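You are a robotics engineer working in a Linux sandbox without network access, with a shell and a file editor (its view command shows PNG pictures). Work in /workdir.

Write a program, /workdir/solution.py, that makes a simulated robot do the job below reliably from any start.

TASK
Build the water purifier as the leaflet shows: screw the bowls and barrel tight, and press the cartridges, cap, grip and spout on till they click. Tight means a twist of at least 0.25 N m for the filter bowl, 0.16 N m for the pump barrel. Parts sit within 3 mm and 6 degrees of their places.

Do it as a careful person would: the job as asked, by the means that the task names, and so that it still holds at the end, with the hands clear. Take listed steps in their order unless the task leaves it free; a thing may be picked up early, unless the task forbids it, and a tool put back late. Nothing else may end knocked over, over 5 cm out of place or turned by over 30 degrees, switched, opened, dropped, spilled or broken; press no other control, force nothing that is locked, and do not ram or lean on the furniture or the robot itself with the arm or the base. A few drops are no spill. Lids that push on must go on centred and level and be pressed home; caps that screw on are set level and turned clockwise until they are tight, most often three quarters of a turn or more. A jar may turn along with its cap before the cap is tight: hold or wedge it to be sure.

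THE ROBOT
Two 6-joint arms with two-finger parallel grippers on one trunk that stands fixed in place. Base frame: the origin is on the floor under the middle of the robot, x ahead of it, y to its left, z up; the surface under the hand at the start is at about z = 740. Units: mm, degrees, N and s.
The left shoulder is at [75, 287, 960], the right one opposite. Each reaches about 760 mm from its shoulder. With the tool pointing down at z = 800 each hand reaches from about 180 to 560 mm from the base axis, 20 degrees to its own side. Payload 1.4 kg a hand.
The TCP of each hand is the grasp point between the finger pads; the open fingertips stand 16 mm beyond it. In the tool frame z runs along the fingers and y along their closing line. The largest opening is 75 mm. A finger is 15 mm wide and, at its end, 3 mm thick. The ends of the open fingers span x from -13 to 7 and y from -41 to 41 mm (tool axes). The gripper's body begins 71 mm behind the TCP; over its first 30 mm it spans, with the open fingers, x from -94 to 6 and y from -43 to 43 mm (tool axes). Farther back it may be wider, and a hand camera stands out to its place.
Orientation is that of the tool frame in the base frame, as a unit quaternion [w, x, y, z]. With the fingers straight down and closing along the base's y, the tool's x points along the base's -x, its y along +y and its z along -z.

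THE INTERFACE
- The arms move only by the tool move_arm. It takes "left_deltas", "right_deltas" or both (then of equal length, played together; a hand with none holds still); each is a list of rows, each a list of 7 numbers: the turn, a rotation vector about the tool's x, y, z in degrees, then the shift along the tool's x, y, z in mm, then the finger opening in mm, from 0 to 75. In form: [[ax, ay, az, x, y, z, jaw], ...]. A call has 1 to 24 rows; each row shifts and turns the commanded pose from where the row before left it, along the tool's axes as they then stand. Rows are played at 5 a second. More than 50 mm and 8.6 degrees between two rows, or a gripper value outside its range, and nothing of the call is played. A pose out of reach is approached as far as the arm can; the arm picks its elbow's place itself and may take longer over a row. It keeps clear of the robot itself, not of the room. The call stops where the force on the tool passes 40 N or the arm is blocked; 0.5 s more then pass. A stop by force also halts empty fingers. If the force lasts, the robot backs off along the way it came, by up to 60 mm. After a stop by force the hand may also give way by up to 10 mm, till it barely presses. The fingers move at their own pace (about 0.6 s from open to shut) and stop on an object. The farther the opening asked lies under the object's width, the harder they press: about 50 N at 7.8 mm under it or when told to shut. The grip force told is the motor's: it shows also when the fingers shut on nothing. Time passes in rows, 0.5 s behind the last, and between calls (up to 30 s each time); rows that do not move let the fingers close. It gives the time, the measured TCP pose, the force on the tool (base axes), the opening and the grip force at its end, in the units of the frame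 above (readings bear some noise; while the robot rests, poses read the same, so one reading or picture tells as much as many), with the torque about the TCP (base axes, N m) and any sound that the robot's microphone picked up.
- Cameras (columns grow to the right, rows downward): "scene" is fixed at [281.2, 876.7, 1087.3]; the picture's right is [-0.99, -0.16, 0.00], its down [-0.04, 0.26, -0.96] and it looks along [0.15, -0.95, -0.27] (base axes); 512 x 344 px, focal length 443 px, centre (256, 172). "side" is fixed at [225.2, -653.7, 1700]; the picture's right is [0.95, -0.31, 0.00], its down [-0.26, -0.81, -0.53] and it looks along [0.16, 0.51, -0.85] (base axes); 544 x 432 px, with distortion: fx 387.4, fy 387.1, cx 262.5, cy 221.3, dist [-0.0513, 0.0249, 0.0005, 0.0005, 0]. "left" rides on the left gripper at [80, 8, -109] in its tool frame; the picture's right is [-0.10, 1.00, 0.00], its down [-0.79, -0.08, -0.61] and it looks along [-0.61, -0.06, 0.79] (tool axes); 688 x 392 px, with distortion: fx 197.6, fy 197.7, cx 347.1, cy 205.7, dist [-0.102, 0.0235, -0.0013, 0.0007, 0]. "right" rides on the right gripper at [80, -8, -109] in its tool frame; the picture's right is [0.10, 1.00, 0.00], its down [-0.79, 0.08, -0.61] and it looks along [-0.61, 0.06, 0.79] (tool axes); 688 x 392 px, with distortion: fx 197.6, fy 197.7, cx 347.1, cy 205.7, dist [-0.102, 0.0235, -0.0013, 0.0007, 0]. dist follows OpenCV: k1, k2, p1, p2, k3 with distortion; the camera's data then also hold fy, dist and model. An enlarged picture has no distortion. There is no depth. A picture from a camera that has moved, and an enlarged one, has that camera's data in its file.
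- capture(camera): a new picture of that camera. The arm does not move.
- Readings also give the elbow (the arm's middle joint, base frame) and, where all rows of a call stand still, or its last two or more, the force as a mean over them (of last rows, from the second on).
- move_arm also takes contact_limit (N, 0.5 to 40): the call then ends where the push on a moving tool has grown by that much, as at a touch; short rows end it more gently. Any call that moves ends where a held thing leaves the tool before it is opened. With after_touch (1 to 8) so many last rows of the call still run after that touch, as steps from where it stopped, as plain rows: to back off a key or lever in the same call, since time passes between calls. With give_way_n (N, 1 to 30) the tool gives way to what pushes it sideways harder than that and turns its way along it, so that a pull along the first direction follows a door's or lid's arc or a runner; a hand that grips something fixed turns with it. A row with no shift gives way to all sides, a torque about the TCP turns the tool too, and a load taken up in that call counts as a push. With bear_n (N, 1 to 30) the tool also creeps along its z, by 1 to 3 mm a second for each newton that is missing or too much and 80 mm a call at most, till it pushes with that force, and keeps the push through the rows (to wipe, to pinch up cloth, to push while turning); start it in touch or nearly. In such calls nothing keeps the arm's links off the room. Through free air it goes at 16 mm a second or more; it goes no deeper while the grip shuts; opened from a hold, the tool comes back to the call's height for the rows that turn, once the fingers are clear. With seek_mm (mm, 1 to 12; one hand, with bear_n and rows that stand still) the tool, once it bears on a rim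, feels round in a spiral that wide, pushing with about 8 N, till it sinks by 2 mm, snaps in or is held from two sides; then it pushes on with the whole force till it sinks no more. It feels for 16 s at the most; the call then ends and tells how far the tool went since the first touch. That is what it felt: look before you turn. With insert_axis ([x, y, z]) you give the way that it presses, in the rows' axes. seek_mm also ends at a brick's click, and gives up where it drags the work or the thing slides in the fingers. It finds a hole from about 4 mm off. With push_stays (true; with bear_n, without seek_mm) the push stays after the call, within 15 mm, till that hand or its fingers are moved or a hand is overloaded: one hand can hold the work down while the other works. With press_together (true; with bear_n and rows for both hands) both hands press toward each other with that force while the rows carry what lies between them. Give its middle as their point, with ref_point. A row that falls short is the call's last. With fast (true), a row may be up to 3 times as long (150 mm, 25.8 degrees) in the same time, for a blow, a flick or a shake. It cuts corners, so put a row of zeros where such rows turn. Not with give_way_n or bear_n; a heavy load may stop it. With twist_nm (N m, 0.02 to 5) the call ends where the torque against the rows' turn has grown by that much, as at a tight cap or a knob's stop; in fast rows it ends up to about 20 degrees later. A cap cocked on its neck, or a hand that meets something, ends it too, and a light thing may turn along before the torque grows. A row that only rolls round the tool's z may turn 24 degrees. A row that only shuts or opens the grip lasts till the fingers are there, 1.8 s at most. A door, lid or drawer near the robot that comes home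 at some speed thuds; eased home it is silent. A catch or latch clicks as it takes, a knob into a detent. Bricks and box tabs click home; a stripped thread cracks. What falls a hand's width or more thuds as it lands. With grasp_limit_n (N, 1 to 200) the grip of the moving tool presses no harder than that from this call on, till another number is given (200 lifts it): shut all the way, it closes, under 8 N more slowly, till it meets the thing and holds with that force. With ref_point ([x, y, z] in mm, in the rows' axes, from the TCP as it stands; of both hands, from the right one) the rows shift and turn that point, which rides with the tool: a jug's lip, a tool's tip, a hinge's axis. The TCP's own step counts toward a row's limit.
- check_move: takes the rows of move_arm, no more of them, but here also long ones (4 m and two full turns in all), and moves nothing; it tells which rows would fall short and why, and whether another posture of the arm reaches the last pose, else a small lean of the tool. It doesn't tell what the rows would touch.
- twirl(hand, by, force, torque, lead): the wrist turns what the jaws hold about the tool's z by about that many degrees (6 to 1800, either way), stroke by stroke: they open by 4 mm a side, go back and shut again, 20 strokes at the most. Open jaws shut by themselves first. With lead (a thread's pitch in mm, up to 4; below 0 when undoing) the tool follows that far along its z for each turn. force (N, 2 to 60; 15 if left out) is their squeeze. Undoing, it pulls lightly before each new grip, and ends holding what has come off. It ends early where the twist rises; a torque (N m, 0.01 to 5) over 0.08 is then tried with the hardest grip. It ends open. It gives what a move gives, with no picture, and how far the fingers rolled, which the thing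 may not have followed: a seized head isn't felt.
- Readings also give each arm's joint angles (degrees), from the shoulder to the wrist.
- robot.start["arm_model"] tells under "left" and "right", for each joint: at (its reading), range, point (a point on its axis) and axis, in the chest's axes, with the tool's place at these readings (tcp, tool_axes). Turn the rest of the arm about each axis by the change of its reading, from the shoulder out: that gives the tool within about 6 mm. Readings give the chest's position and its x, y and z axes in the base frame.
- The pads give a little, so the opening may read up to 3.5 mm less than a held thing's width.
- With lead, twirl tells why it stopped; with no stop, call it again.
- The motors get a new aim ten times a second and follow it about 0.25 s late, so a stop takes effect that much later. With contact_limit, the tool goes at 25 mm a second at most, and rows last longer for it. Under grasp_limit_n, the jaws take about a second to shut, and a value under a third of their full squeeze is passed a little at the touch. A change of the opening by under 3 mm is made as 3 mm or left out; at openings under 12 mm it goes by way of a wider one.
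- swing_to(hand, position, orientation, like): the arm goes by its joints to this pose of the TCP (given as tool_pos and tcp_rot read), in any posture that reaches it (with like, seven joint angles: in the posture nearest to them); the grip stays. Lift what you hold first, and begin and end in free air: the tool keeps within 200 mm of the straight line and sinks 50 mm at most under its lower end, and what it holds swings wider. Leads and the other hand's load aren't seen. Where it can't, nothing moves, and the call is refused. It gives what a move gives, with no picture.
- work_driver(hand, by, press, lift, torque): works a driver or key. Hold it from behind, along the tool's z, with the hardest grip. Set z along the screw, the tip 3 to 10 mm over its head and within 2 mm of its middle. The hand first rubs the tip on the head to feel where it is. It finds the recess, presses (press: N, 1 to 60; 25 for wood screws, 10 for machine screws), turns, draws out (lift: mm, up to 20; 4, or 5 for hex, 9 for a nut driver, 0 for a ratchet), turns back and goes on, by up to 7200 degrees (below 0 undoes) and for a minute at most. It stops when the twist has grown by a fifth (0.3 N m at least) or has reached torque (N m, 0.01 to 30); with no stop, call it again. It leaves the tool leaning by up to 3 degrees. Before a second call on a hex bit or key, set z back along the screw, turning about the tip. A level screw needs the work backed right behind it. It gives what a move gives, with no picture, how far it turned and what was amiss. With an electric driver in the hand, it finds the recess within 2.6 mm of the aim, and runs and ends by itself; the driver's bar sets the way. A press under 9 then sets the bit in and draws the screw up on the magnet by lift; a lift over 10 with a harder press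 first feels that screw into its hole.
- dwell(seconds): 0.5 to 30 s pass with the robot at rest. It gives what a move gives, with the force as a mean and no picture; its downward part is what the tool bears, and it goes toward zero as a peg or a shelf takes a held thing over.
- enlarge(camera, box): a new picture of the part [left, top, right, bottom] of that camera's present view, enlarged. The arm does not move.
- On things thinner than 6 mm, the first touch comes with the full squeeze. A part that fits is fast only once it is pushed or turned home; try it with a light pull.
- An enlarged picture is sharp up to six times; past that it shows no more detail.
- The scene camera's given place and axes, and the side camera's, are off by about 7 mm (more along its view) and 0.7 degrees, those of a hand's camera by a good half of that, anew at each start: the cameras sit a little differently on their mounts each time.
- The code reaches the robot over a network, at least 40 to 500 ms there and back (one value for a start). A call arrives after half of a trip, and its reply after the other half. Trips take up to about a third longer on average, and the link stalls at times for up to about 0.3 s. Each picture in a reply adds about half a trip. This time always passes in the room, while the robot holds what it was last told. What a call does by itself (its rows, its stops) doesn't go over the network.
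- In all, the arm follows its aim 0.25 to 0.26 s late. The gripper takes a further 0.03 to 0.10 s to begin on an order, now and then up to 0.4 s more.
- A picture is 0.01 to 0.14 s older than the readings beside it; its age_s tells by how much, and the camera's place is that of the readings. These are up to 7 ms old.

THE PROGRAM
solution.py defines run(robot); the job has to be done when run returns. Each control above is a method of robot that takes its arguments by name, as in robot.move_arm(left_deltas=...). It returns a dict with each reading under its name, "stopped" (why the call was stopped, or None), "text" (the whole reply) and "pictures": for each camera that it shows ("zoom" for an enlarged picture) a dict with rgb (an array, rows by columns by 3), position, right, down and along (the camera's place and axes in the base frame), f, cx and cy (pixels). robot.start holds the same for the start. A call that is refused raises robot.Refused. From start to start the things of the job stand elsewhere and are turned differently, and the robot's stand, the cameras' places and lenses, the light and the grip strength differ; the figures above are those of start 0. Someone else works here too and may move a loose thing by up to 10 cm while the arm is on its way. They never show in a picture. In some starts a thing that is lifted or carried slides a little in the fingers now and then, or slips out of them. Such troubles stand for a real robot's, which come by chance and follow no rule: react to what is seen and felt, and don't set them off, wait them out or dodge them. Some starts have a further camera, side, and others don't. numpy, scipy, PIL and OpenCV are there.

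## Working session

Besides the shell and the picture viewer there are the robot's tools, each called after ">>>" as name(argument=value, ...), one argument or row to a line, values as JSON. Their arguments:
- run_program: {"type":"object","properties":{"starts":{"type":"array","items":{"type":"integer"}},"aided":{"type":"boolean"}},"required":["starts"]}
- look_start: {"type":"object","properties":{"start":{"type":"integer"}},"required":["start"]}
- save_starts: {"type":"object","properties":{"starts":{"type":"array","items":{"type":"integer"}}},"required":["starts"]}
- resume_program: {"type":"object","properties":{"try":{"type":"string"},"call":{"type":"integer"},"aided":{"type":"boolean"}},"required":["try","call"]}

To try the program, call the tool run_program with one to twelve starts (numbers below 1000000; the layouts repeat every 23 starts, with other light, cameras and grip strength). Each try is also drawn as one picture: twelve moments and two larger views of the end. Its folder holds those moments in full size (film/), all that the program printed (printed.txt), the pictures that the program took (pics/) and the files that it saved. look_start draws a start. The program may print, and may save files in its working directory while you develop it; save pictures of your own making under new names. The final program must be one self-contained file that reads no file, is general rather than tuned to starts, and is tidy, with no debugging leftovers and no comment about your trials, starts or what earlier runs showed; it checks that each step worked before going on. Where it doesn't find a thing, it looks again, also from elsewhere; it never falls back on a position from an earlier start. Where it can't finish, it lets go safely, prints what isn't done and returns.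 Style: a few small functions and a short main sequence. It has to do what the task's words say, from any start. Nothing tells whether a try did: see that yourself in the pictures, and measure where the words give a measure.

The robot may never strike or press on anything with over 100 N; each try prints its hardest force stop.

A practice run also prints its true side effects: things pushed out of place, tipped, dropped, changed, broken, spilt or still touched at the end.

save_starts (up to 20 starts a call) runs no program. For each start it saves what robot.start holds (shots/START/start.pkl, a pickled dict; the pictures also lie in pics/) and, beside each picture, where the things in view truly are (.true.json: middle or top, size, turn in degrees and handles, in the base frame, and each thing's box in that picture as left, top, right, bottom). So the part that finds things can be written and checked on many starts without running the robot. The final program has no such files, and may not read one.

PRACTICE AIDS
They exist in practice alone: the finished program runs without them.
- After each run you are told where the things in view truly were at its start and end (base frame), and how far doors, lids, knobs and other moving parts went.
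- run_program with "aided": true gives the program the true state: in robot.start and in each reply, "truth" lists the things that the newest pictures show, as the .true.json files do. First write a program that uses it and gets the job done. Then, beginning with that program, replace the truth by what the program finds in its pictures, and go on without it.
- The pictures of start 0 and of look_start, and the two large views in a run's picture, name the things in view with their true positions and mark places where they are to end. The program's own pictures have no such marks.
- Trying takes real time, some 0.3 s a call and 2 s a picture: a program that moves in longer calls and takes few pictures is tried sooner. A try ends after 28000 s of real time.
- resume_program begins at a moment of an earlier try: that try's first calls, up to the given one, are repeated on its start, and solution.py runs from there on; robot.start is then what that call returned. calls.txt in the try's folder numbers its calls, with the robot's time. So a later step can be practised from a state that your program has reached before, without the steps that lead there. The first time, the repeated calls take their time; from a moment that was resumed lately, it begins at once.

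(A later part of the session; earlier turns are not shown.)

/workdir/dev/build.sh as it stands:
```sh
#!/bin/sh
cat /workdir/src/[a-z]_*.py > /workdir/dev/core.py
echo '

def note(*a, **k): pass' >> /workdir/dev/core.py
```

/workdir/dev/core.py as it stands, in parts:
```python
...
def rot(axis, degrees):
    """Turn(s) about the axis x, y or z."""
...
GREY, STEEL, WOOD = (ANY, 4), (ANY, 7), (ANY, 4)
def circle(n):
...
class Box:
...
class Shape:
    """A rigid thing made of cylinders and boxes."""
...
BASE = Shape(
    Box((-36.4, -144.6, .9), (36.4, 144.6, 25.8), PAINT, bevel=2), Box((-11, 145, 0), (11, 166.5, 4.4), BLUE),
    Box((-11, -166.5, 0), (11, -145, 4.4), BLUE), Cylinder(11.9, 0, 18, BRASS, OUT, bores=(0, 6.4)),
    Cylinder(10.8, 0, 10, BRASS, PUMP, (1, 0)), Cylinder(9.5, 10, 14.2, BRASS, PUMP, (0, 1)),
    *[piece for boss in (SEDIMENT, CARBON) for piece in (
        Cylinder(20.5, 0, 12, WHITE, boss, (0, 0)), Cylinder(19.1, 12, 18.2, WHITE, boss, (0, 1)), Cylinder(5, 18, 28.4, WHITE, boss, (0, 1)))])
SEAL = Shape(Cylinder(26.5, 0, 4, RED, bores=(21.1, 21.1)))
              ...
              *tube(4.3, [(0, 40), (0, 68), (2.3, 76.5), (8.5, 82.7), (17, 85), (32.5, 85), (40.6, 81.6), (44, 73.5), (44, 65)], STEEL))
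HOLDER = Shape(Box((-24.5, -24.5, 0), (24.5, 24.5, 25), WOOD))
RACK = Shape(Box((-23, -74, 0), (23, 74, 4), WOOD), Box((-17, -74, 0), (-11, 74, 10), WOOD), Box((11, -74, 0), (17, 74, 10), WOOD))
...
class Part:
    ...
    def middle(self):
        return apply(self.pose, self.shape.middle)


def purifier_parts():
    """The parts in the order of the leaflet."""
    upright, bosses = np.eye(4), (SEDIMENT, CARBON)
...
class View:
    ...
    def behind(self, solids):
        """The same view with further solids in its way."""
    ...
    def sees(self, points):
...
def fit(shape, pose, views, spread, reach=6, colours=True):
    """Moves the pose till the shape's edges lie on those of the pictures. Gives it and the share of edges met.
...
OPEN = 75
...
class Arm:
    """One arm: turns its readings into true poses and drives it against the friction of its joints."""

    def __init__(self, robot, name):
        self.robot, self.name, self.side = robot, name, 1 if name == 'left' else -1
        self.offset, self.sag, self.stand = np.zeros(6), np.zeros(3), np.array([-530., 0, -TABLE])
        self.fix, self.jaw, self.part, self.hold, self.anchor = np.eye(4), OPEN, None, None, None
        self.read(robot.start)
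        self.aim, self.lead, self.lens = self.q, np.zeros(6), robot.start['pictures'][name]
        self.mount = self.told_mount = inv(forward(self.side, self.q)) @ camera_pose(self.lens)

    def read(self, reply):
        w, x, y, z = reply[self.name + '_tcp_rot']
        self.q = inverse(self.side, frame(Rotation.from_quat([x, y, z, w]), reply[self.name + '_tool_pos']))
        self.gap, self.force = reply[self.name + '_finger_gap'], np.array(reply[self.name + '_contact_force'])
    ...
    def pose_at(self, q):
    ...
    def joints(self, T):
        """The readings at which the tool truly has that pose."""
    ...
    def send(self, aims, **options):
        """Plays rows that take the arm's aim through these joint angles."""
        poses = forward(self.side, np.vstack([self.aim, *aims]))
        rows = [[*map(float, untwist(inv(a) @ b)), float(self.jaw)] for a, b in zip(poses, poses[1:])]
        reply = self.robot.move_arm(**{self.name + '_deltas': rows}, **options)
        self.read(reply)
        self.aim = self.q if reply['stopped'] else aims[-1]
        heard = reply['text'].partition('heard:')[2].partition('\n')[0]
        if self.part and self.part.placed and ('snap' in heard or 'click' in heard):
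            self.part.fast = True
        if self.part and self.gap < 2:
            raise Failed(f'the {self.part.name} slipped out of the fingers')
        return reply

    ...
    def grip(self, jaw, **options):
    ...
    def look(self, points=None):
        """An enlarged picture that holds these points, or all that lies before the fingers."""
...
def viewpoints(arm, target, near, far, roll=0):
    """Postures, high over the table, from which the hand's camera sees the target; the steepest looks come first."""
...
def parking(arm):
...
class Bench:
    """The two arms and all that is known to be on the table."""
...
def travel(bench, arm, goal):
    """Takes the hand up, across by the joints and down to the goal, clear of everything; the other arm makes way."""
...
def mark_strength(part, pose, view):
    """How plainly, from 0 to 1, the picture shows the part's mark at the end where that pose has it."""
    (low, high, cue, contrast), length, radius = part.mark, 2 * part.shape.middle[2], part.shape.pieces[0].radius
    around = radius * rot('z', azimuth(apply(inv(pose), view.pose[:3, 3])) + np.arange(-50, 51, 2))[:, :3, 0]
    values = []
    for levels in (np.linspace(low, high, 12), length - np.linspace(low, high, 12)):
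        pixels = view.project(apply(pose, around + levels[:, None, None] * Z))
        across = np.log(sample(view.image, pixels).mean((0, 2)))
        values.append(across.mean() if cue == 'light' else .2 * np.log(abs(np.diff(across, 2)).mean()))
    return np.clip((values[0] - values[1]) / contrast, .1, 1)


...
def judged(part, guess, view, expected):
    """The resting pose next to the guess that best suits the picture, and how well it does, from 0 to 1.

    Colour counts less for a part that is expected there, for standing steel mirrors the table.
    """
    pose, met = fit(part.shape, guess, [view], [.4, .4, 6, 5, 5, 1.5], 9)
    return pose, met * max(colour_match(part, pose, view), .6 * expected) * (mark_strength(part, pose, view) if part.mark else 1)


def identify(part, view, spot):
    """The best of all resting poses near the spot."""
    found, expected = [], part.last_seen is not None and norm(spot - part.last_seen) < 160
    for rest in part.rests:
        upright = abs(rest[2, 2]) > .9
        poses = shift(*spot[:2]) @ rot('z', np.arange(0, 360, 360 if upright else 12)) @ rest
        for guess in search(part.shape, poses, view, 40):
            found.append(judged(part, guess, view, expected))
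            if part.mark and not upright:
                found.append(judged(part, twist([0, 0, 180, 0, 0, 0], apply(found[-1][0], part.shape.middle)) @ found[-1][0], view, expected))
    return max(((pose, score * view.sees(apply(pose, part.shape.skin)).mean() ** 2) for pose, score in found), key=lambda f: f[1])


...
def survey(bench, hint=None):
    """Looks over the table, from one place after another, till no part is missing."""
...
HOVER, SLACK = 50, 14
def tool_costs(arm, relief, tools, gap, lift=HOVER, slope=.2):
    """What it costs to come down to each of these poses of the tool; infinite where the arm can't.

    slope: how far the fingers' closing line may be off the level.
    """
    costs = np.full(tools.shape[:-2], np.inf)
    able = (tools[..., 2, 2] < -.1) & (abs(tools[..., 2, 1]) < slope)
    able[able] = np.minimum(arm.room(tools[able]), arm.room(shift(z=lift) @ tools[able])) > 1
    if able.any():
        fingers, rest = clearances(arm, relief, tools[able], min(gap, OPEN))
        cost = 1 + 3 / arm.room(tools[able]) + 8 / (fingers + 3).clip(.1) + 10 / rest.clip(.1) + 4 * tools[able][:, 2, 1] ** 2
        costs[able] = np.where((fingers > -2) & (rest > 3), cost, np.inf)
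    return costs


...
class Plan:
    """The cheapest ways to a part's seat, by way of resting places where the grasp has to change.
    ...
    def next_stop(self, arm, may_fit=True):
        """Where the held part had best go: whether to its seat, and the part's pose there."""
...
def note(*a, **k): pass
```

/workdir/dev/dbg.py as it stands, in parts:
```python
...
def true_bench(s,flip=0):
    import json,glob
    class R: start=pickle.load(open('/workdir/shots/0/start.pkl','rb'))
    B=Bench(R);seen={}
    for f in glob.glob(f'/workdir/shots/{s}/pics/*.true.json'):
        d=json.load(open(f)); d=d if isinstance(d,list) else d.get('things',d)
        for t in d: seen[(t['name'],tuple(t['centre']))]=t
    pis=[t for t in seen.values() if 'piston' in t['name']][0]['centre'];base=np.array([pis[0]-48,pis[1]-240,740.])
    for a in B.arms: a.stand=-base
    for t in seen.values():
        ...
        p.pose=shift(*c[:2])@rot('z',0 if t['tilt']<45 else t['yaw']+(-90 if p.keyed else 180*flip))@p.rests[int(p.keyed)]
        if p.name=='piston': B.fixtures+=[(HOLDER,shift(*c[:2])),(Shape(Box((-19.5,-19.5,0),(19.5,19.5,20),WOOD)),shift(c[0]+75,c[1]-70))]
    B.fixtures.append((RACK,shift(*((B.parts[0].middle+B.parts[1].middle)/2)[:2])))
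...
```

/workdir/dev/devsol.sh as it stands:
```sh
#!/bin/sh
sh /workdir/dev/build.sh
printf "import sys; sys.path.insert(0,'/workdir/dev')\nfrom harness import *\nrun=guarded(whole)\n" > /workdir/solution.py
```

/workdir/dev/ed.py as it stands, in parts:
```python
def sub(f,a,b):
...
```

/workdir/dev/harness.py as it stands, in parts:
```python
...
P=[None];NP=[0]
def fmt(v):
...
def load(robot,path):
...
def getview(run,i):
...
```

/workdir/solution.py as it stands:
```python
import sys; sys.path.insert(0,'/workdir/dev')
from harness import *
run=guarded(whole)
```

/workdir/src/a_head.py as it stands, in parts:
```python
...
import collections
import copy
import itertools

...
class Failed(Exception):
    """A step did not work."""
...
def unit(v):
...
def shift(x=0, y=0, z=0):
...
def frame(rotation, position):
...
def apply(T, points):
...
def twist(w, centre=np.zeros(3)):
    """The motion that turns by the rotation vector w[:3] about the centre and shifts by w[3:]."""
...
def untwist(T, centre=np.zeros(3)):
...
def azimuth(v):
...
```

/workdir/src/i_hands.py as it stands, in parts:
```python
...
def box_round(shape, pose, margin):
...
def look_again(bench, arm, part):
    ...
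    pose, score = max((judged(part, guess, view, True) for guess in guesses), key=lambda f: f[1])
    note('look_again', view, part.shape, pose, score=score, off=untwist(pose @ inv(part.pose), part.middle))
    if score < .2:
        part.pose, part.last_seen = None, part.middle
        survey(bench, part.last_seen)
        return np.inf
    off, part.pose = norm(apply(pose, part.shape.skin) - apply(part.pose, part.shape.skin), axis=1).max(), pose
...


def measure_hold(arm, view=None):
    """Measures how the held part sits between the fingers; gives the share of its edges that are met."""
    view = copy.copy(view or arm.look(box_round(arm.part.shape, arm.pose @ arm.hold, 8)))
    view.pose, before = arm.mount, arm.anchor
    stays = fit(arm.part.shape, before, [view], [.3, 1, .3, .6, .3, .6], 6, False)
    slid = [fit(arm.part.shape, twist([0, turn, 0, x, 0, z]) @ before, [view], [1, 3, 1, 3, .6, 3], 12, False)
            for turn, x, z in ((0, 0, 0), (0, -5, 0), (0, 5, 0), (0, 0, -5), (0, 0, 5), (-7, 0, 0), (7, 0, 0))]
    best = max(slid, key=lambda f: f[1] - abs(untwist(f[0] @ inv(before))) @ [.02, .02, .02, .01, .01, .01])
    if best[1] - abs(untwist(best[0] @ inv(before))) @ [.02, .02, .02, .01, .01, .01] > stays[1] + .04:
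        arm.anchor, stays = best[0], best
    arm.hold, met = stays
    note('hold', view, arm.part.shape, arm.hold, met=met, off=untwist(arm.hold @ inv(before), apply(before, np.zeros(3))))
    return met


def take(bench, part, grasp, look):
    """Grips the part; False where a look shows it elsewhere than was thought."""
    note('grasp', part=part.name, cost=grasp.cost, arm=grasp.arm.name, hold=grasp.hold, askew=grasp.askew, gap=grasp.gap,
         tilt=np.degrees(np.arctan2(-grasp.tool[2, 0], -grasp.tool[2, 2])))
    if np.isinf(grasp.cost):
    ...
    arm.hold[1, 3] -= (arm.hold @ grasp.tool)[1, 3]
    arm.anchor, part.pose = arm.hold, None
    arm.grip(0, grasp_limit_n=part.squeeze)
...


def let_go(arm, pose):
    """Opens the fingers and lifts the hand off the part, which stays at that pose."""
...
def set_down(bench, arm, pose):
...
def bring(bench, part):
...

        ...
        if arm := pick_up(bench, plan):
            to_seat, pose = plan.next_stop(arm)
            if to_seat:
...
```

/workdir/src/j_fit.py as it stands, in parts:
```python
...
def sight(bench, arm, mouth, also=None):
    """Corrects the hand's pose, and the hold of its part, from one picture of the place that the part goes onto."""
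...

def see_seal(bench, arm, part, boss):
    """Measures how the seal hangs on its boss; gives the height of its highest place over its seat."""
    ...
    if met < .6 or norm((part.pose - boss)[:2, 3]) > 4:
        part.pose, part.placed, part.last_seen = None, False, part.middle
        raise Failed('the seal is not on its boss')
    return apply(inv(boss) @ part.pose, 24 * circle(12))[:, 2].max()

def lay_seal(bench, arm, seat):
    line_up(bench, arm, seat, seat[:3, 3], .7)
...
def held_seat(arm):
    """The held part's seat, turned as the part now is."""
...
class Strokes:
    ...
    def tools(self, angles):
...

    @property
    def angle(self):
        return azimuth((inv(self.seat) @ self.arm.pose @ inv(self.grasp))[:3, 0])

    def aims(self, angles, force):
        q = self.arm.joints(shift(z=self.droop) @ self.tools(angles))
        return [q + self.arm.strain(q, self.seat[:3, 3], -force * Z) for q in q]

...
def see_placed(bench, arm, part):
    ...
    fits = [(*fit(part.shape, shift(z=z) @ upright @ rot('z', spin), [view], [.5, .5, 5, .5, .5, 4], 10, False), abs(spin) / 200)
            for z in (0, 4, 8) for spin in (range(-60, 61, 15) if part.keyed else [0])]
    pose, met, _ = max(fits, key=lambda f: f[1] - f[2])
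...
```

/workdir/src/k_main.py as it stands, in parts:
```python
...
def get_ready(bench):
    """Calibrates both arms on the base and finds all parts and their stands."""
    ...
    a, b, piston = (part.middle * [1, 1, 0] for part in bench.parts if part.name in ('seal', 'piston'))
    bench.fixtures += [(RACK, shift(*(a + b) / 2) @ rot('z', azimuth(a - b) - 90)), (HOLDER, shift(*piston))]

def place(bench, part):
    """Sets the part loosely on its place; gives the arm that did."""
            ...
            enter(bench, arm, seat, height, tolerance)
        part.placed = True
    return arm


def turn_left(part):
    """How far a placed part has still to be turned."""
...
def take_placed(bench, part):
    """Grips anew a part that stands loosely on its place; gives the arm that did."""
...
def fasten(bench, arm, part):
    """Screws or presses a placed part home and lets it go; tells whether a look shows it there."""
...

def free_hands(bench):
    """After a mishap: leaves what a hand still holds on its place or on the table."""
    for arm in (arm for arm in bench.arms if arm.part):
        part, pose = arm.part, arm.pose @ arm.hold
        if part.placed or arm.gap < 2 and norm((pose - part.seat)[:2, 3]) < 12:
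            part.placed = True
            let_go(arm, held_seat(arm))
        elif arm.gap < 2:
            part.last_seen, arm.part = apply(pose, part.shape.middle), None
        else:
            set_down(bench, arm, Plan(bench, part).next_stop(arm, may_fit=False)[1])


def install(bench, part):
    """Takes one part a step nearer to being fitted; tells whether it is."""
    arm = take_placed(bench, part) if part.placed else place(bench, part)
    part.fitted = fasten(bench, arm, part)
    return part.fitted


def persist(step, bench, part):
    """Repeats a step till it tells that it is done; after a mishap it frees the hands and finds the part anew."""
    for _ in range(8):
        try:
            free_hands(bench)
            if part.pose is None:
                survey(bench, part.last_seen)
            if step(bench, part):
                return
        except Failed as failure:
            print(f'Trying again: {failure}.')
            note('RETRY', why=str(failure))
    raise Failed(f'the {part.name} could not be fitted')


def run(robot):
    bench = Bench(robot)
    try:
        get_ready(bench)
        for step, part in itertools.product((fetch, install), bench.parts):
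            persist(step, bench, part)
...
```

View /workdir/tmp/m1.png

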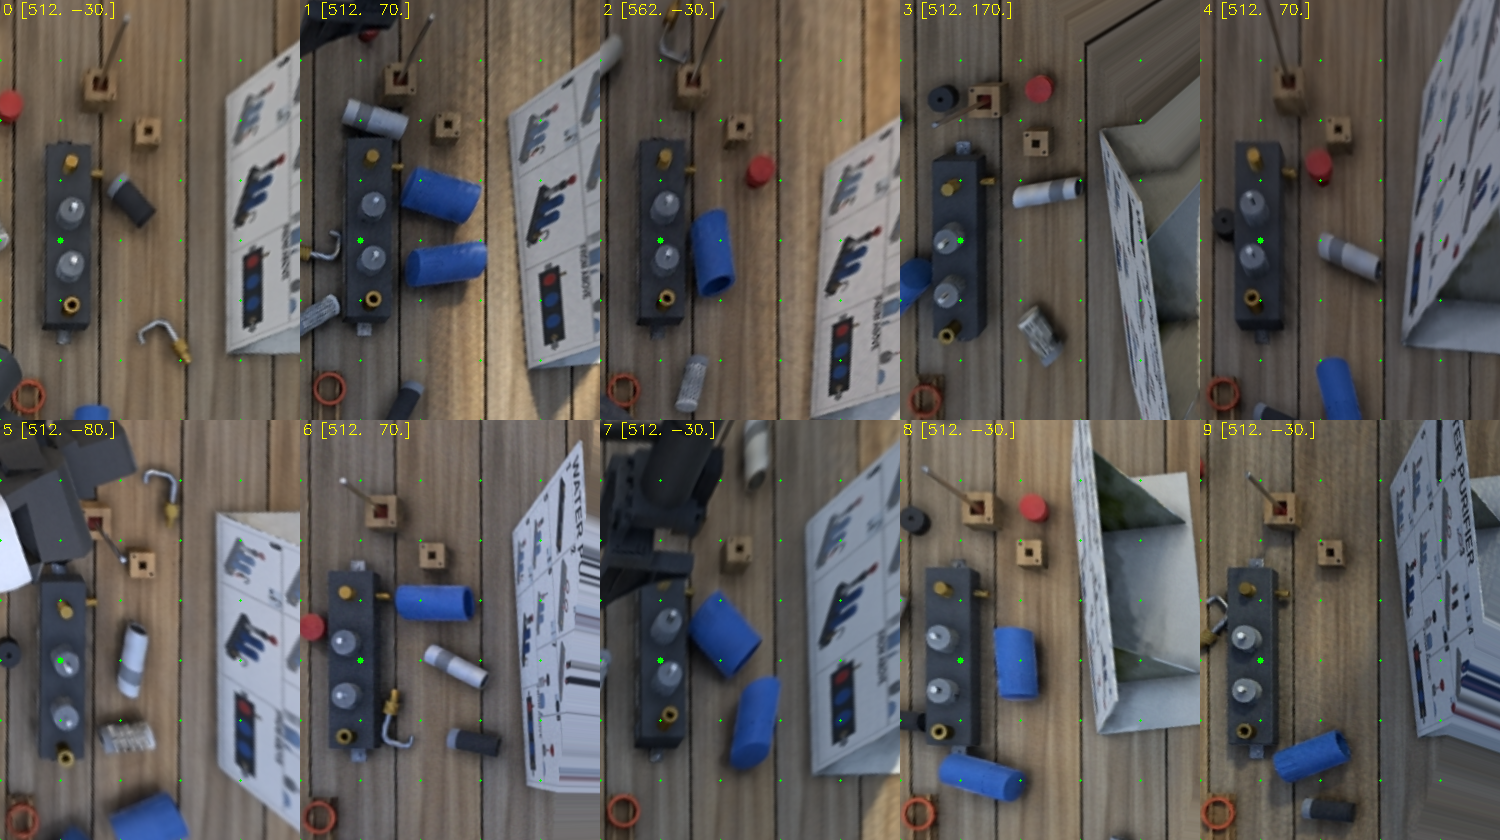

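```bash
cd /workdir; cat dev/ed.py; cat > tmp/e1.py <<'E'
import sys; sys.path.insert(0,'/workdir/dev')
from ed import sub
sub('b_shapes',"HOLDER = Shape(Box((-24.5, -24.5, 0), (24.5, 24.5, 25), WOOD))","HOLDERS = Shape(Box((-24.5, -24.5, 0), (24.5, 24.5, 25), WOOD), Box((55, -90, 0), (95, -50, 20), WOOD))")
sub('k_main',"(HOLDER, shift","(HOLDERS, shift")
# arm
sub('d_arm',"""        self.fix, self.jaw, self.part, self.hold, self.anchor = np.eye(4), OPEN, None, None, None
""","""        self.fix, self.jaw, self.shunned = np.eye(4), OPEN, []
        self.part = self.hold = self.anchor = self.taken = None
""")
sub('d_arm',"""    @property
    def shoulder(self):""","""    @property
    def slid(self):
        \"\"\"Whether the held part has slid so far that it had better be gripped anew.\"\"\"
        return norm((inv(self.hold) - inv(self.taken))[:3, 3]) > 9

    @property
    def shoulder(self):""")
sub('d_arm',"""        reply = self.robot.move_arm(**{self.name + '_deltas': rows}, **options)
""","""        try:
            reply = self.robot.move_arm(**{self.name + '_deltas': rows}, **options)
        except self.robot.Refused as refusal:
            raise Failed(f'a move was refused: {refusal}')
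""")
sub('d_arm','''    """One arm: turns its readings into true poses and drives it against the friction of its joints."""
''','''    """One arm: turns its readings into true poses and drives it against the friction of its joints.

    fix: the correction of its pose by the last close look. shunned: poses at which a step has failed.
    hold: the held part's pose in the tool frame. taken, anchor: the same as it was gripped, and as it has last slid to.
    """
''')
# costs
sub('h_plan',"""        costs[able] = np.where((fingers""","""        for pose in arm.shunned:
            apart = tools[able] - pose
            cost += 6 * ((norm(apart[:, :3, 3], axis=1) < 80) & (norm(apart[:, :3, :3], axis=(1, 2)) < .5))
        costs[able] = np.where((fingers""")
# marks
sub('g_find','''    """How plainly, from 0 to 1, the picture shows the part's mark at the end where that pose has it."""
''','''    """About 1 where the picture shows the part's mark at the end where that pose has it, and -1 where at the other end."""
    if not part.mark:
        return 1
''')
sub('g_find',"return np.clip((values[0] - values[1]) / contrast, .1, 1)","return (values[0] - values[1]) / contrast")
sub('g_find'," * (mark_strength(part, pose, view) if part.mark else 1)","")
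sub('g_find',"""    return max(((pose, score * view.sees(apply(pose, part.shape.skin)).mean() ** 2) for pose, score in found), key=lambda f: f[1])
""","""    return max(((pose, score * np.clip(mark_strength(part, pose, view), .1, 1) * view.sees(apply(pose, part.shape.skin)).mean() ** 2)
                for pose, score in found), key=lambda f: f[1])
""")
sub('i_hands',"""    if score < .2:
        part.pose, part.last_seen = None, part.middle
""","""    if score < .22 or mark_strength(part, pose, view) < -.5:
        arm.shunned.append(arm.pose)
        part.lose()
""")
sub('i_hands',"note('look_again', view, part.shape, pose, score=score,","note('look_again', view, part.shape, pose, score=score, mark=mark_strength(part, pose, view),")
sub('i_hands',"""        part.pose, part.last_seen = None, part.middle
        survey(bench, part.last_seen)
        note('raked'""","""        part.lose()
        survey(bench, part.last_seen)
        note('raked'""")
sub('c_parts',"""        return apply(self.pose, self.shape.middle)
""","""        return apply(self.pose, self.shape.middle)

    def lose(self):
        self.pose, self.last_seen, self.placed = None, self.middle, False
""")
s=open('/workdir/src/i_hands.py').read();a=s.index('def measure_hold');b=s.index('def take(')
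s=s[:a]+'''def measure_hold(arm, view=None):
    """Measures how the held part sits between the fingers, in which it may have slid or swung."""
    shape, before, pose = arm.part.shape, arm.anchor, arm.pose @ arm.hold
    view = copy.copy(view or arm.look(np.r_[box_round(shape, pose, 8), box_round(shape, shift(z=-20) @ pose, 8)]))
    view.pose, down = arm.mount, unit(arm.pose[2, :3] * [-1, 0, -1])
    stays = fit(shape, before, [view], [.3, 1, .3, .6, .3, .6], 6, False)
    moves = [np.r_[turn * Y, way] for turn, way in ((0, 0 * X), (0, 5 * X), (0, -5 * X), (0, 5 * Z), (0, -5 * Z), (7, 0 * X), (-7, 0 * X))]
    if stays[1] < .7:
        moves += [np.r_[turn * Y, way * down] for turn in range(-40, 41, 8) for way in range(0, 31, 6)]
    slid = [fit(shape, twist(move) @ before, [view], [1, 3, 1, 3, .6, 3], 12, False) for move in moves]
    merits = [met - min(abs(untwist(hold @ inv(before))) @ [.02, .02, .02, .01, .01, .01], .14) for hold, met in slid]
    if max(merits) > stays[1] + .04:
        stays = slid[np.argmax(merits)]
        arm.anchor = stays[0]
    arm.hold = stays[0]
    note('hold', view, shape, arm.hold, met=stays[1], off=untwist(arm.hold @ inv(before), apply(before, np.zeros(3))), slid=untwist(arm.hold @ inv(arm.taken)))


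'''+s[b:]
open('/workdir/src/i_hands.py','w').write(s)
sub('i_hands',"arm.anchor, part.pose = arm.hold, None","arm.anchor, arm.taken, part.pose = arm.hold, arm.hold, None")
sub('i_hands',"to_seat, pose = plan.next_stop(arm)","to_seat, pose = plan.next_stop(arm, may_fit=not arm.slid or part.name == 'seal')")
# seal
s=open('/workdir/src/j_fit.py').read();a=s.index('def see_seal');b=s.index('def lay_seal')
s=s[:a]+'''def see_seal(bench, arm, part):
    """Measures how the seal hangs on its boss; gives the height of its highest place over its seat."""
    boss = part.seat @ shift(z=-22)
    view = sight(bench, arm, apply(boss, 20 * Z)).behind(BASE.solids)
    guesses = [boss @ shift(z=z) @ rot('z', way) @ rot('x', tilt)
               for tilt in (0, 7, 14) for z in range(tilt // 2, 17, 3) for way in range(0, 360, 60 if tilt else 360)]
    part.pose, met = max((fit(SEAL, guess, [view], [8, 8, 1, 2, 2, 5], 10) for guess in guesses), key=lambda f: f[1])
    note('seal', view, SEAL, part.pose, met=met, at=apply(inv(boss) @ part.pose, 2 * Z), tilt=angle(part.pose[:3, 2], Z), az=azimuth(part.pose[:3, 2]))
    if met < .55 or norm((part.pose - boss)[:2, 3]) > 4:
        part.lose()
        raise Failed('the seal is not on its boss')
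    return apply(inv(boss) @ part.pose, 24 * circle(12))[:, 2].max()


'''+s[b:]
open('/workdir/src/j_fit.py','w').write(s)
sub('j_fit',"see_seal(bench, arm, part, boss)","see_seal(bench, arm, part)")
sub('j_fit',"for z in (0, 4, 8) for spin","for z in (0, 4, 8, 12) for spin")
sub('j_fit',"""        part.pose, part.placed, part.last_seen = None, False, part.middle
        raise Failed(f'the {part.name} is not""","""        part.lose()
        raise Failed(f'the {part.name} is not""")
# main
sub('k_main',"""        part.placed = True
    return arm
""","""        part.placed = True
        if part.torque and arm.slid:
            raise Failed(f'the {part.name} has slid in the fingers')
    return arm
""")
s=open('/workdir/src/k_main.py').read();a=s.index('def free_hands')
s=s[:a]+'''def free_hands(bench):
    """After a mishap: leaves what a hand still holds on its place or on the table."""
    for arm in (arm for arm in bench.arms if arm.part):
        part = arm.part
        if arm.gap < 2:
            part.pose, arm.part = arm.pose @ arm.hold, None
            part.lose()
            arm.grip(SLACK)
        elif part.placed:
            let_go(arm, held_seat(arm))
        else:
            set_down(bench, arm, Plan(bench, part).next_stop(arm, may_fit=False)[1])


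def find_again(bench, part):
    """Looks for a lost part: on its place if it was last seen over that, then all over the table."""
    target = apply(part.seat, part.shape.middle)
    for arm in bench.arms * int(norm((part.last_seen - target)[:2]) < 50):
        postures = viewpoints(arm, target, 260, 330)
        part.pose, part.placed = part.seat, True
        travel(bench, arm, arm.pose_at(postures[bench.rng.integers(len(postures))]))
        with contextlib.suppress(Failed):
            return (see_seal if part.name == 'seal' else see_placed)(bench, arm, part)
    survey(bench, part.last_seen)


def install(bench, part):
    """Takes one part a step nearer to being fitted; tells whether it is."""
    arm = take_placed(bench, part) if part.placed else place(bench, part)
    part.fitted = fasten(bench, arm, part)
    return part.fitted


def persist(step, bench, part):
    """Repeats a step till it tells that it is done; after a mishap it frees the hands and finds the part anew."""
    for _ in range(10):
        try:
            free_hands(bench)
            if part.pose is None:
                find_again(bench, part)
            if step(bench, part):
                return
        except Failed as failure:
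            print(f'Trying again: {failure}.')
            note('RETRY', why=str(failure))
            for arm in bench.arms:
                arm.shunned.append(arm.pose)
    raise Failed(f'the {part.name} could not be fitted')


def run(robot):
    bench = Bench(robot)
    try:
        get_ready(bench)
        for step, part in itertools.product((fetch, install), bench.parts):
            persist(step, bench, part)
        print('The purifier is built.')
    except Failed as failure:
        print(f'Stopped: {failure}. Not fitted:', ', '.join(part.name for part in bench.parts if not part.fitted))
    for arm in bench.arms:
        with contextlib.suppress(Failed):
            free_hands(bench)
            travel(bench, arm, arm.pose_at(parking(arm)))
'''
open('/workdir/src/k_main.py','w').write(s)
sub('a_head',"import copy\n","import contextlib\nimport copy\n")
E
python3 tmp/e1.py; sed -i 's/(HOLDER,shift(\*c\[:2\])),(Shape(Box((-19.5,-19.5,0),(19.5,19.5,20),WOOD)),shift(c\[0\]+75,c\[1\]-70))/(HOLDERS,shift(*c[:2]))/' dev/dbg.py; sh dev/build.sh; cd dev; python3 -c "import harness"
```

```text
def sub(f,a,b):
    f='/workdir/src/'+f if not f.startswith('/') else f
    s=open(f).read(); assert s.count(a)==1,(f,a,s.count(a)); open(f,'w').write(s.replace(a,b))Traceback (most recent call last):
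  File "/workdir/tmp/e1.py", line 3, in <module>
    sub('b_shapes',"HOLDER = Shape(Box((-24.5, -24.5, 0), (24.5, 24.5, 25), WOOD))","HOLDERS = Shape(Box((-24.5, -24.5, 0), (24.5, 24.5, 25), WOOD), Box((55, -90, 0), (95, -50, 20), WOOD))")
    ~~~^^^^^^^^^^^^^^^^^^^^^^^^^^^^^^^^^^^^^^^^^^^^^^^^^^^^^^^^^^^^^^^^^^^^^^^^^^^^^^^^^^^^^^^^^^^^^^^^^^^^^^^^^^^^^^^^^^^^^^^^^^^^^^^^^^^^^^^^^^^^^^^^^^^^^^^^^^^^^^^^^^^^^^^^^^^^^^^^^^^^^^^
  File "/workdir/dev/ed.py", line 3, in sub
    s=open(f).read(); assert s.count(a)==1,(f,a,s.count(a)); open(f,'w').write(s.replace(a,b))
      ~~~~^^^
FileNotFoundError: [Errno 2] No such file or directory: '/workdir/src/b_shapes'
```

```bash
cd /workdir; sed -i "s|f='/workdir/src/'+f if|f='/workdir/src/'+f.removesuffix('.py')+'.py' if|" dev/ed.py; python3 tmp/e1.py; sh dev/build.sh; cd dev; cat > t2.py <<'E'
from harness import *
import glob,re
B=true_bench(0);arm=B.arms[1];arm.part=B.parts[4]
class PP: n=0;t=0
P[0]=PP
def nt(tag,*a,**k): print(tag,{x:fmt(y) for x,y in k.items()})
core.note=nt
st=pickle.load(open('/workdir/runs/042_start7/done3.ck','rb'));arm.__dict__.update(st['arms'][1]);arm.part=B.parts[4]
for i in (119,120,124):
    v,h=getview('042_start7',i);arm.mount=v.pose;arm.hold=arm.anchor=arm.taken=h
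    T=rot('y',145);arm.q=arm.joints(shift(-50,0,180)@rot('z',30)@T)
    t=time.time();measure_hold(arm,v);print(time.time()-t,arm.slid)
E
python3 t2.py
```

```text
hold {'met': '0.74', 'off': '[-0.1 -1.0 0.1 14.6 0.5 23.1]', 'slid': '[-0.1 -1.0 0.1 15.9 0.2 22.2]'}
1.0337481498718262 True
hold {'met': '0.75', 'off': '[-0.1 0.6 0.0 16.8 0.2 22.0]', 'slid': '[-0.1 0.6 0.0 15.9 0.1 22.6]'}
1.3393816947937012 True
hold {'met': '0.75', 'off': '[-0.0 -0.0 0.0 16.2 0.2 22.5]', 'slid': '[-0.0 -0.0 0.0 16.2 0.2 22.5]'}
1.3112053871154785 True
```

```bash
cd /workdir; sed -i 's/for way in range(0, 31, 6)\]/for way in range(0, 37, 6)]/' src/i_hands.py; sh dev/devsol.sh
```

```text
(no output)
```

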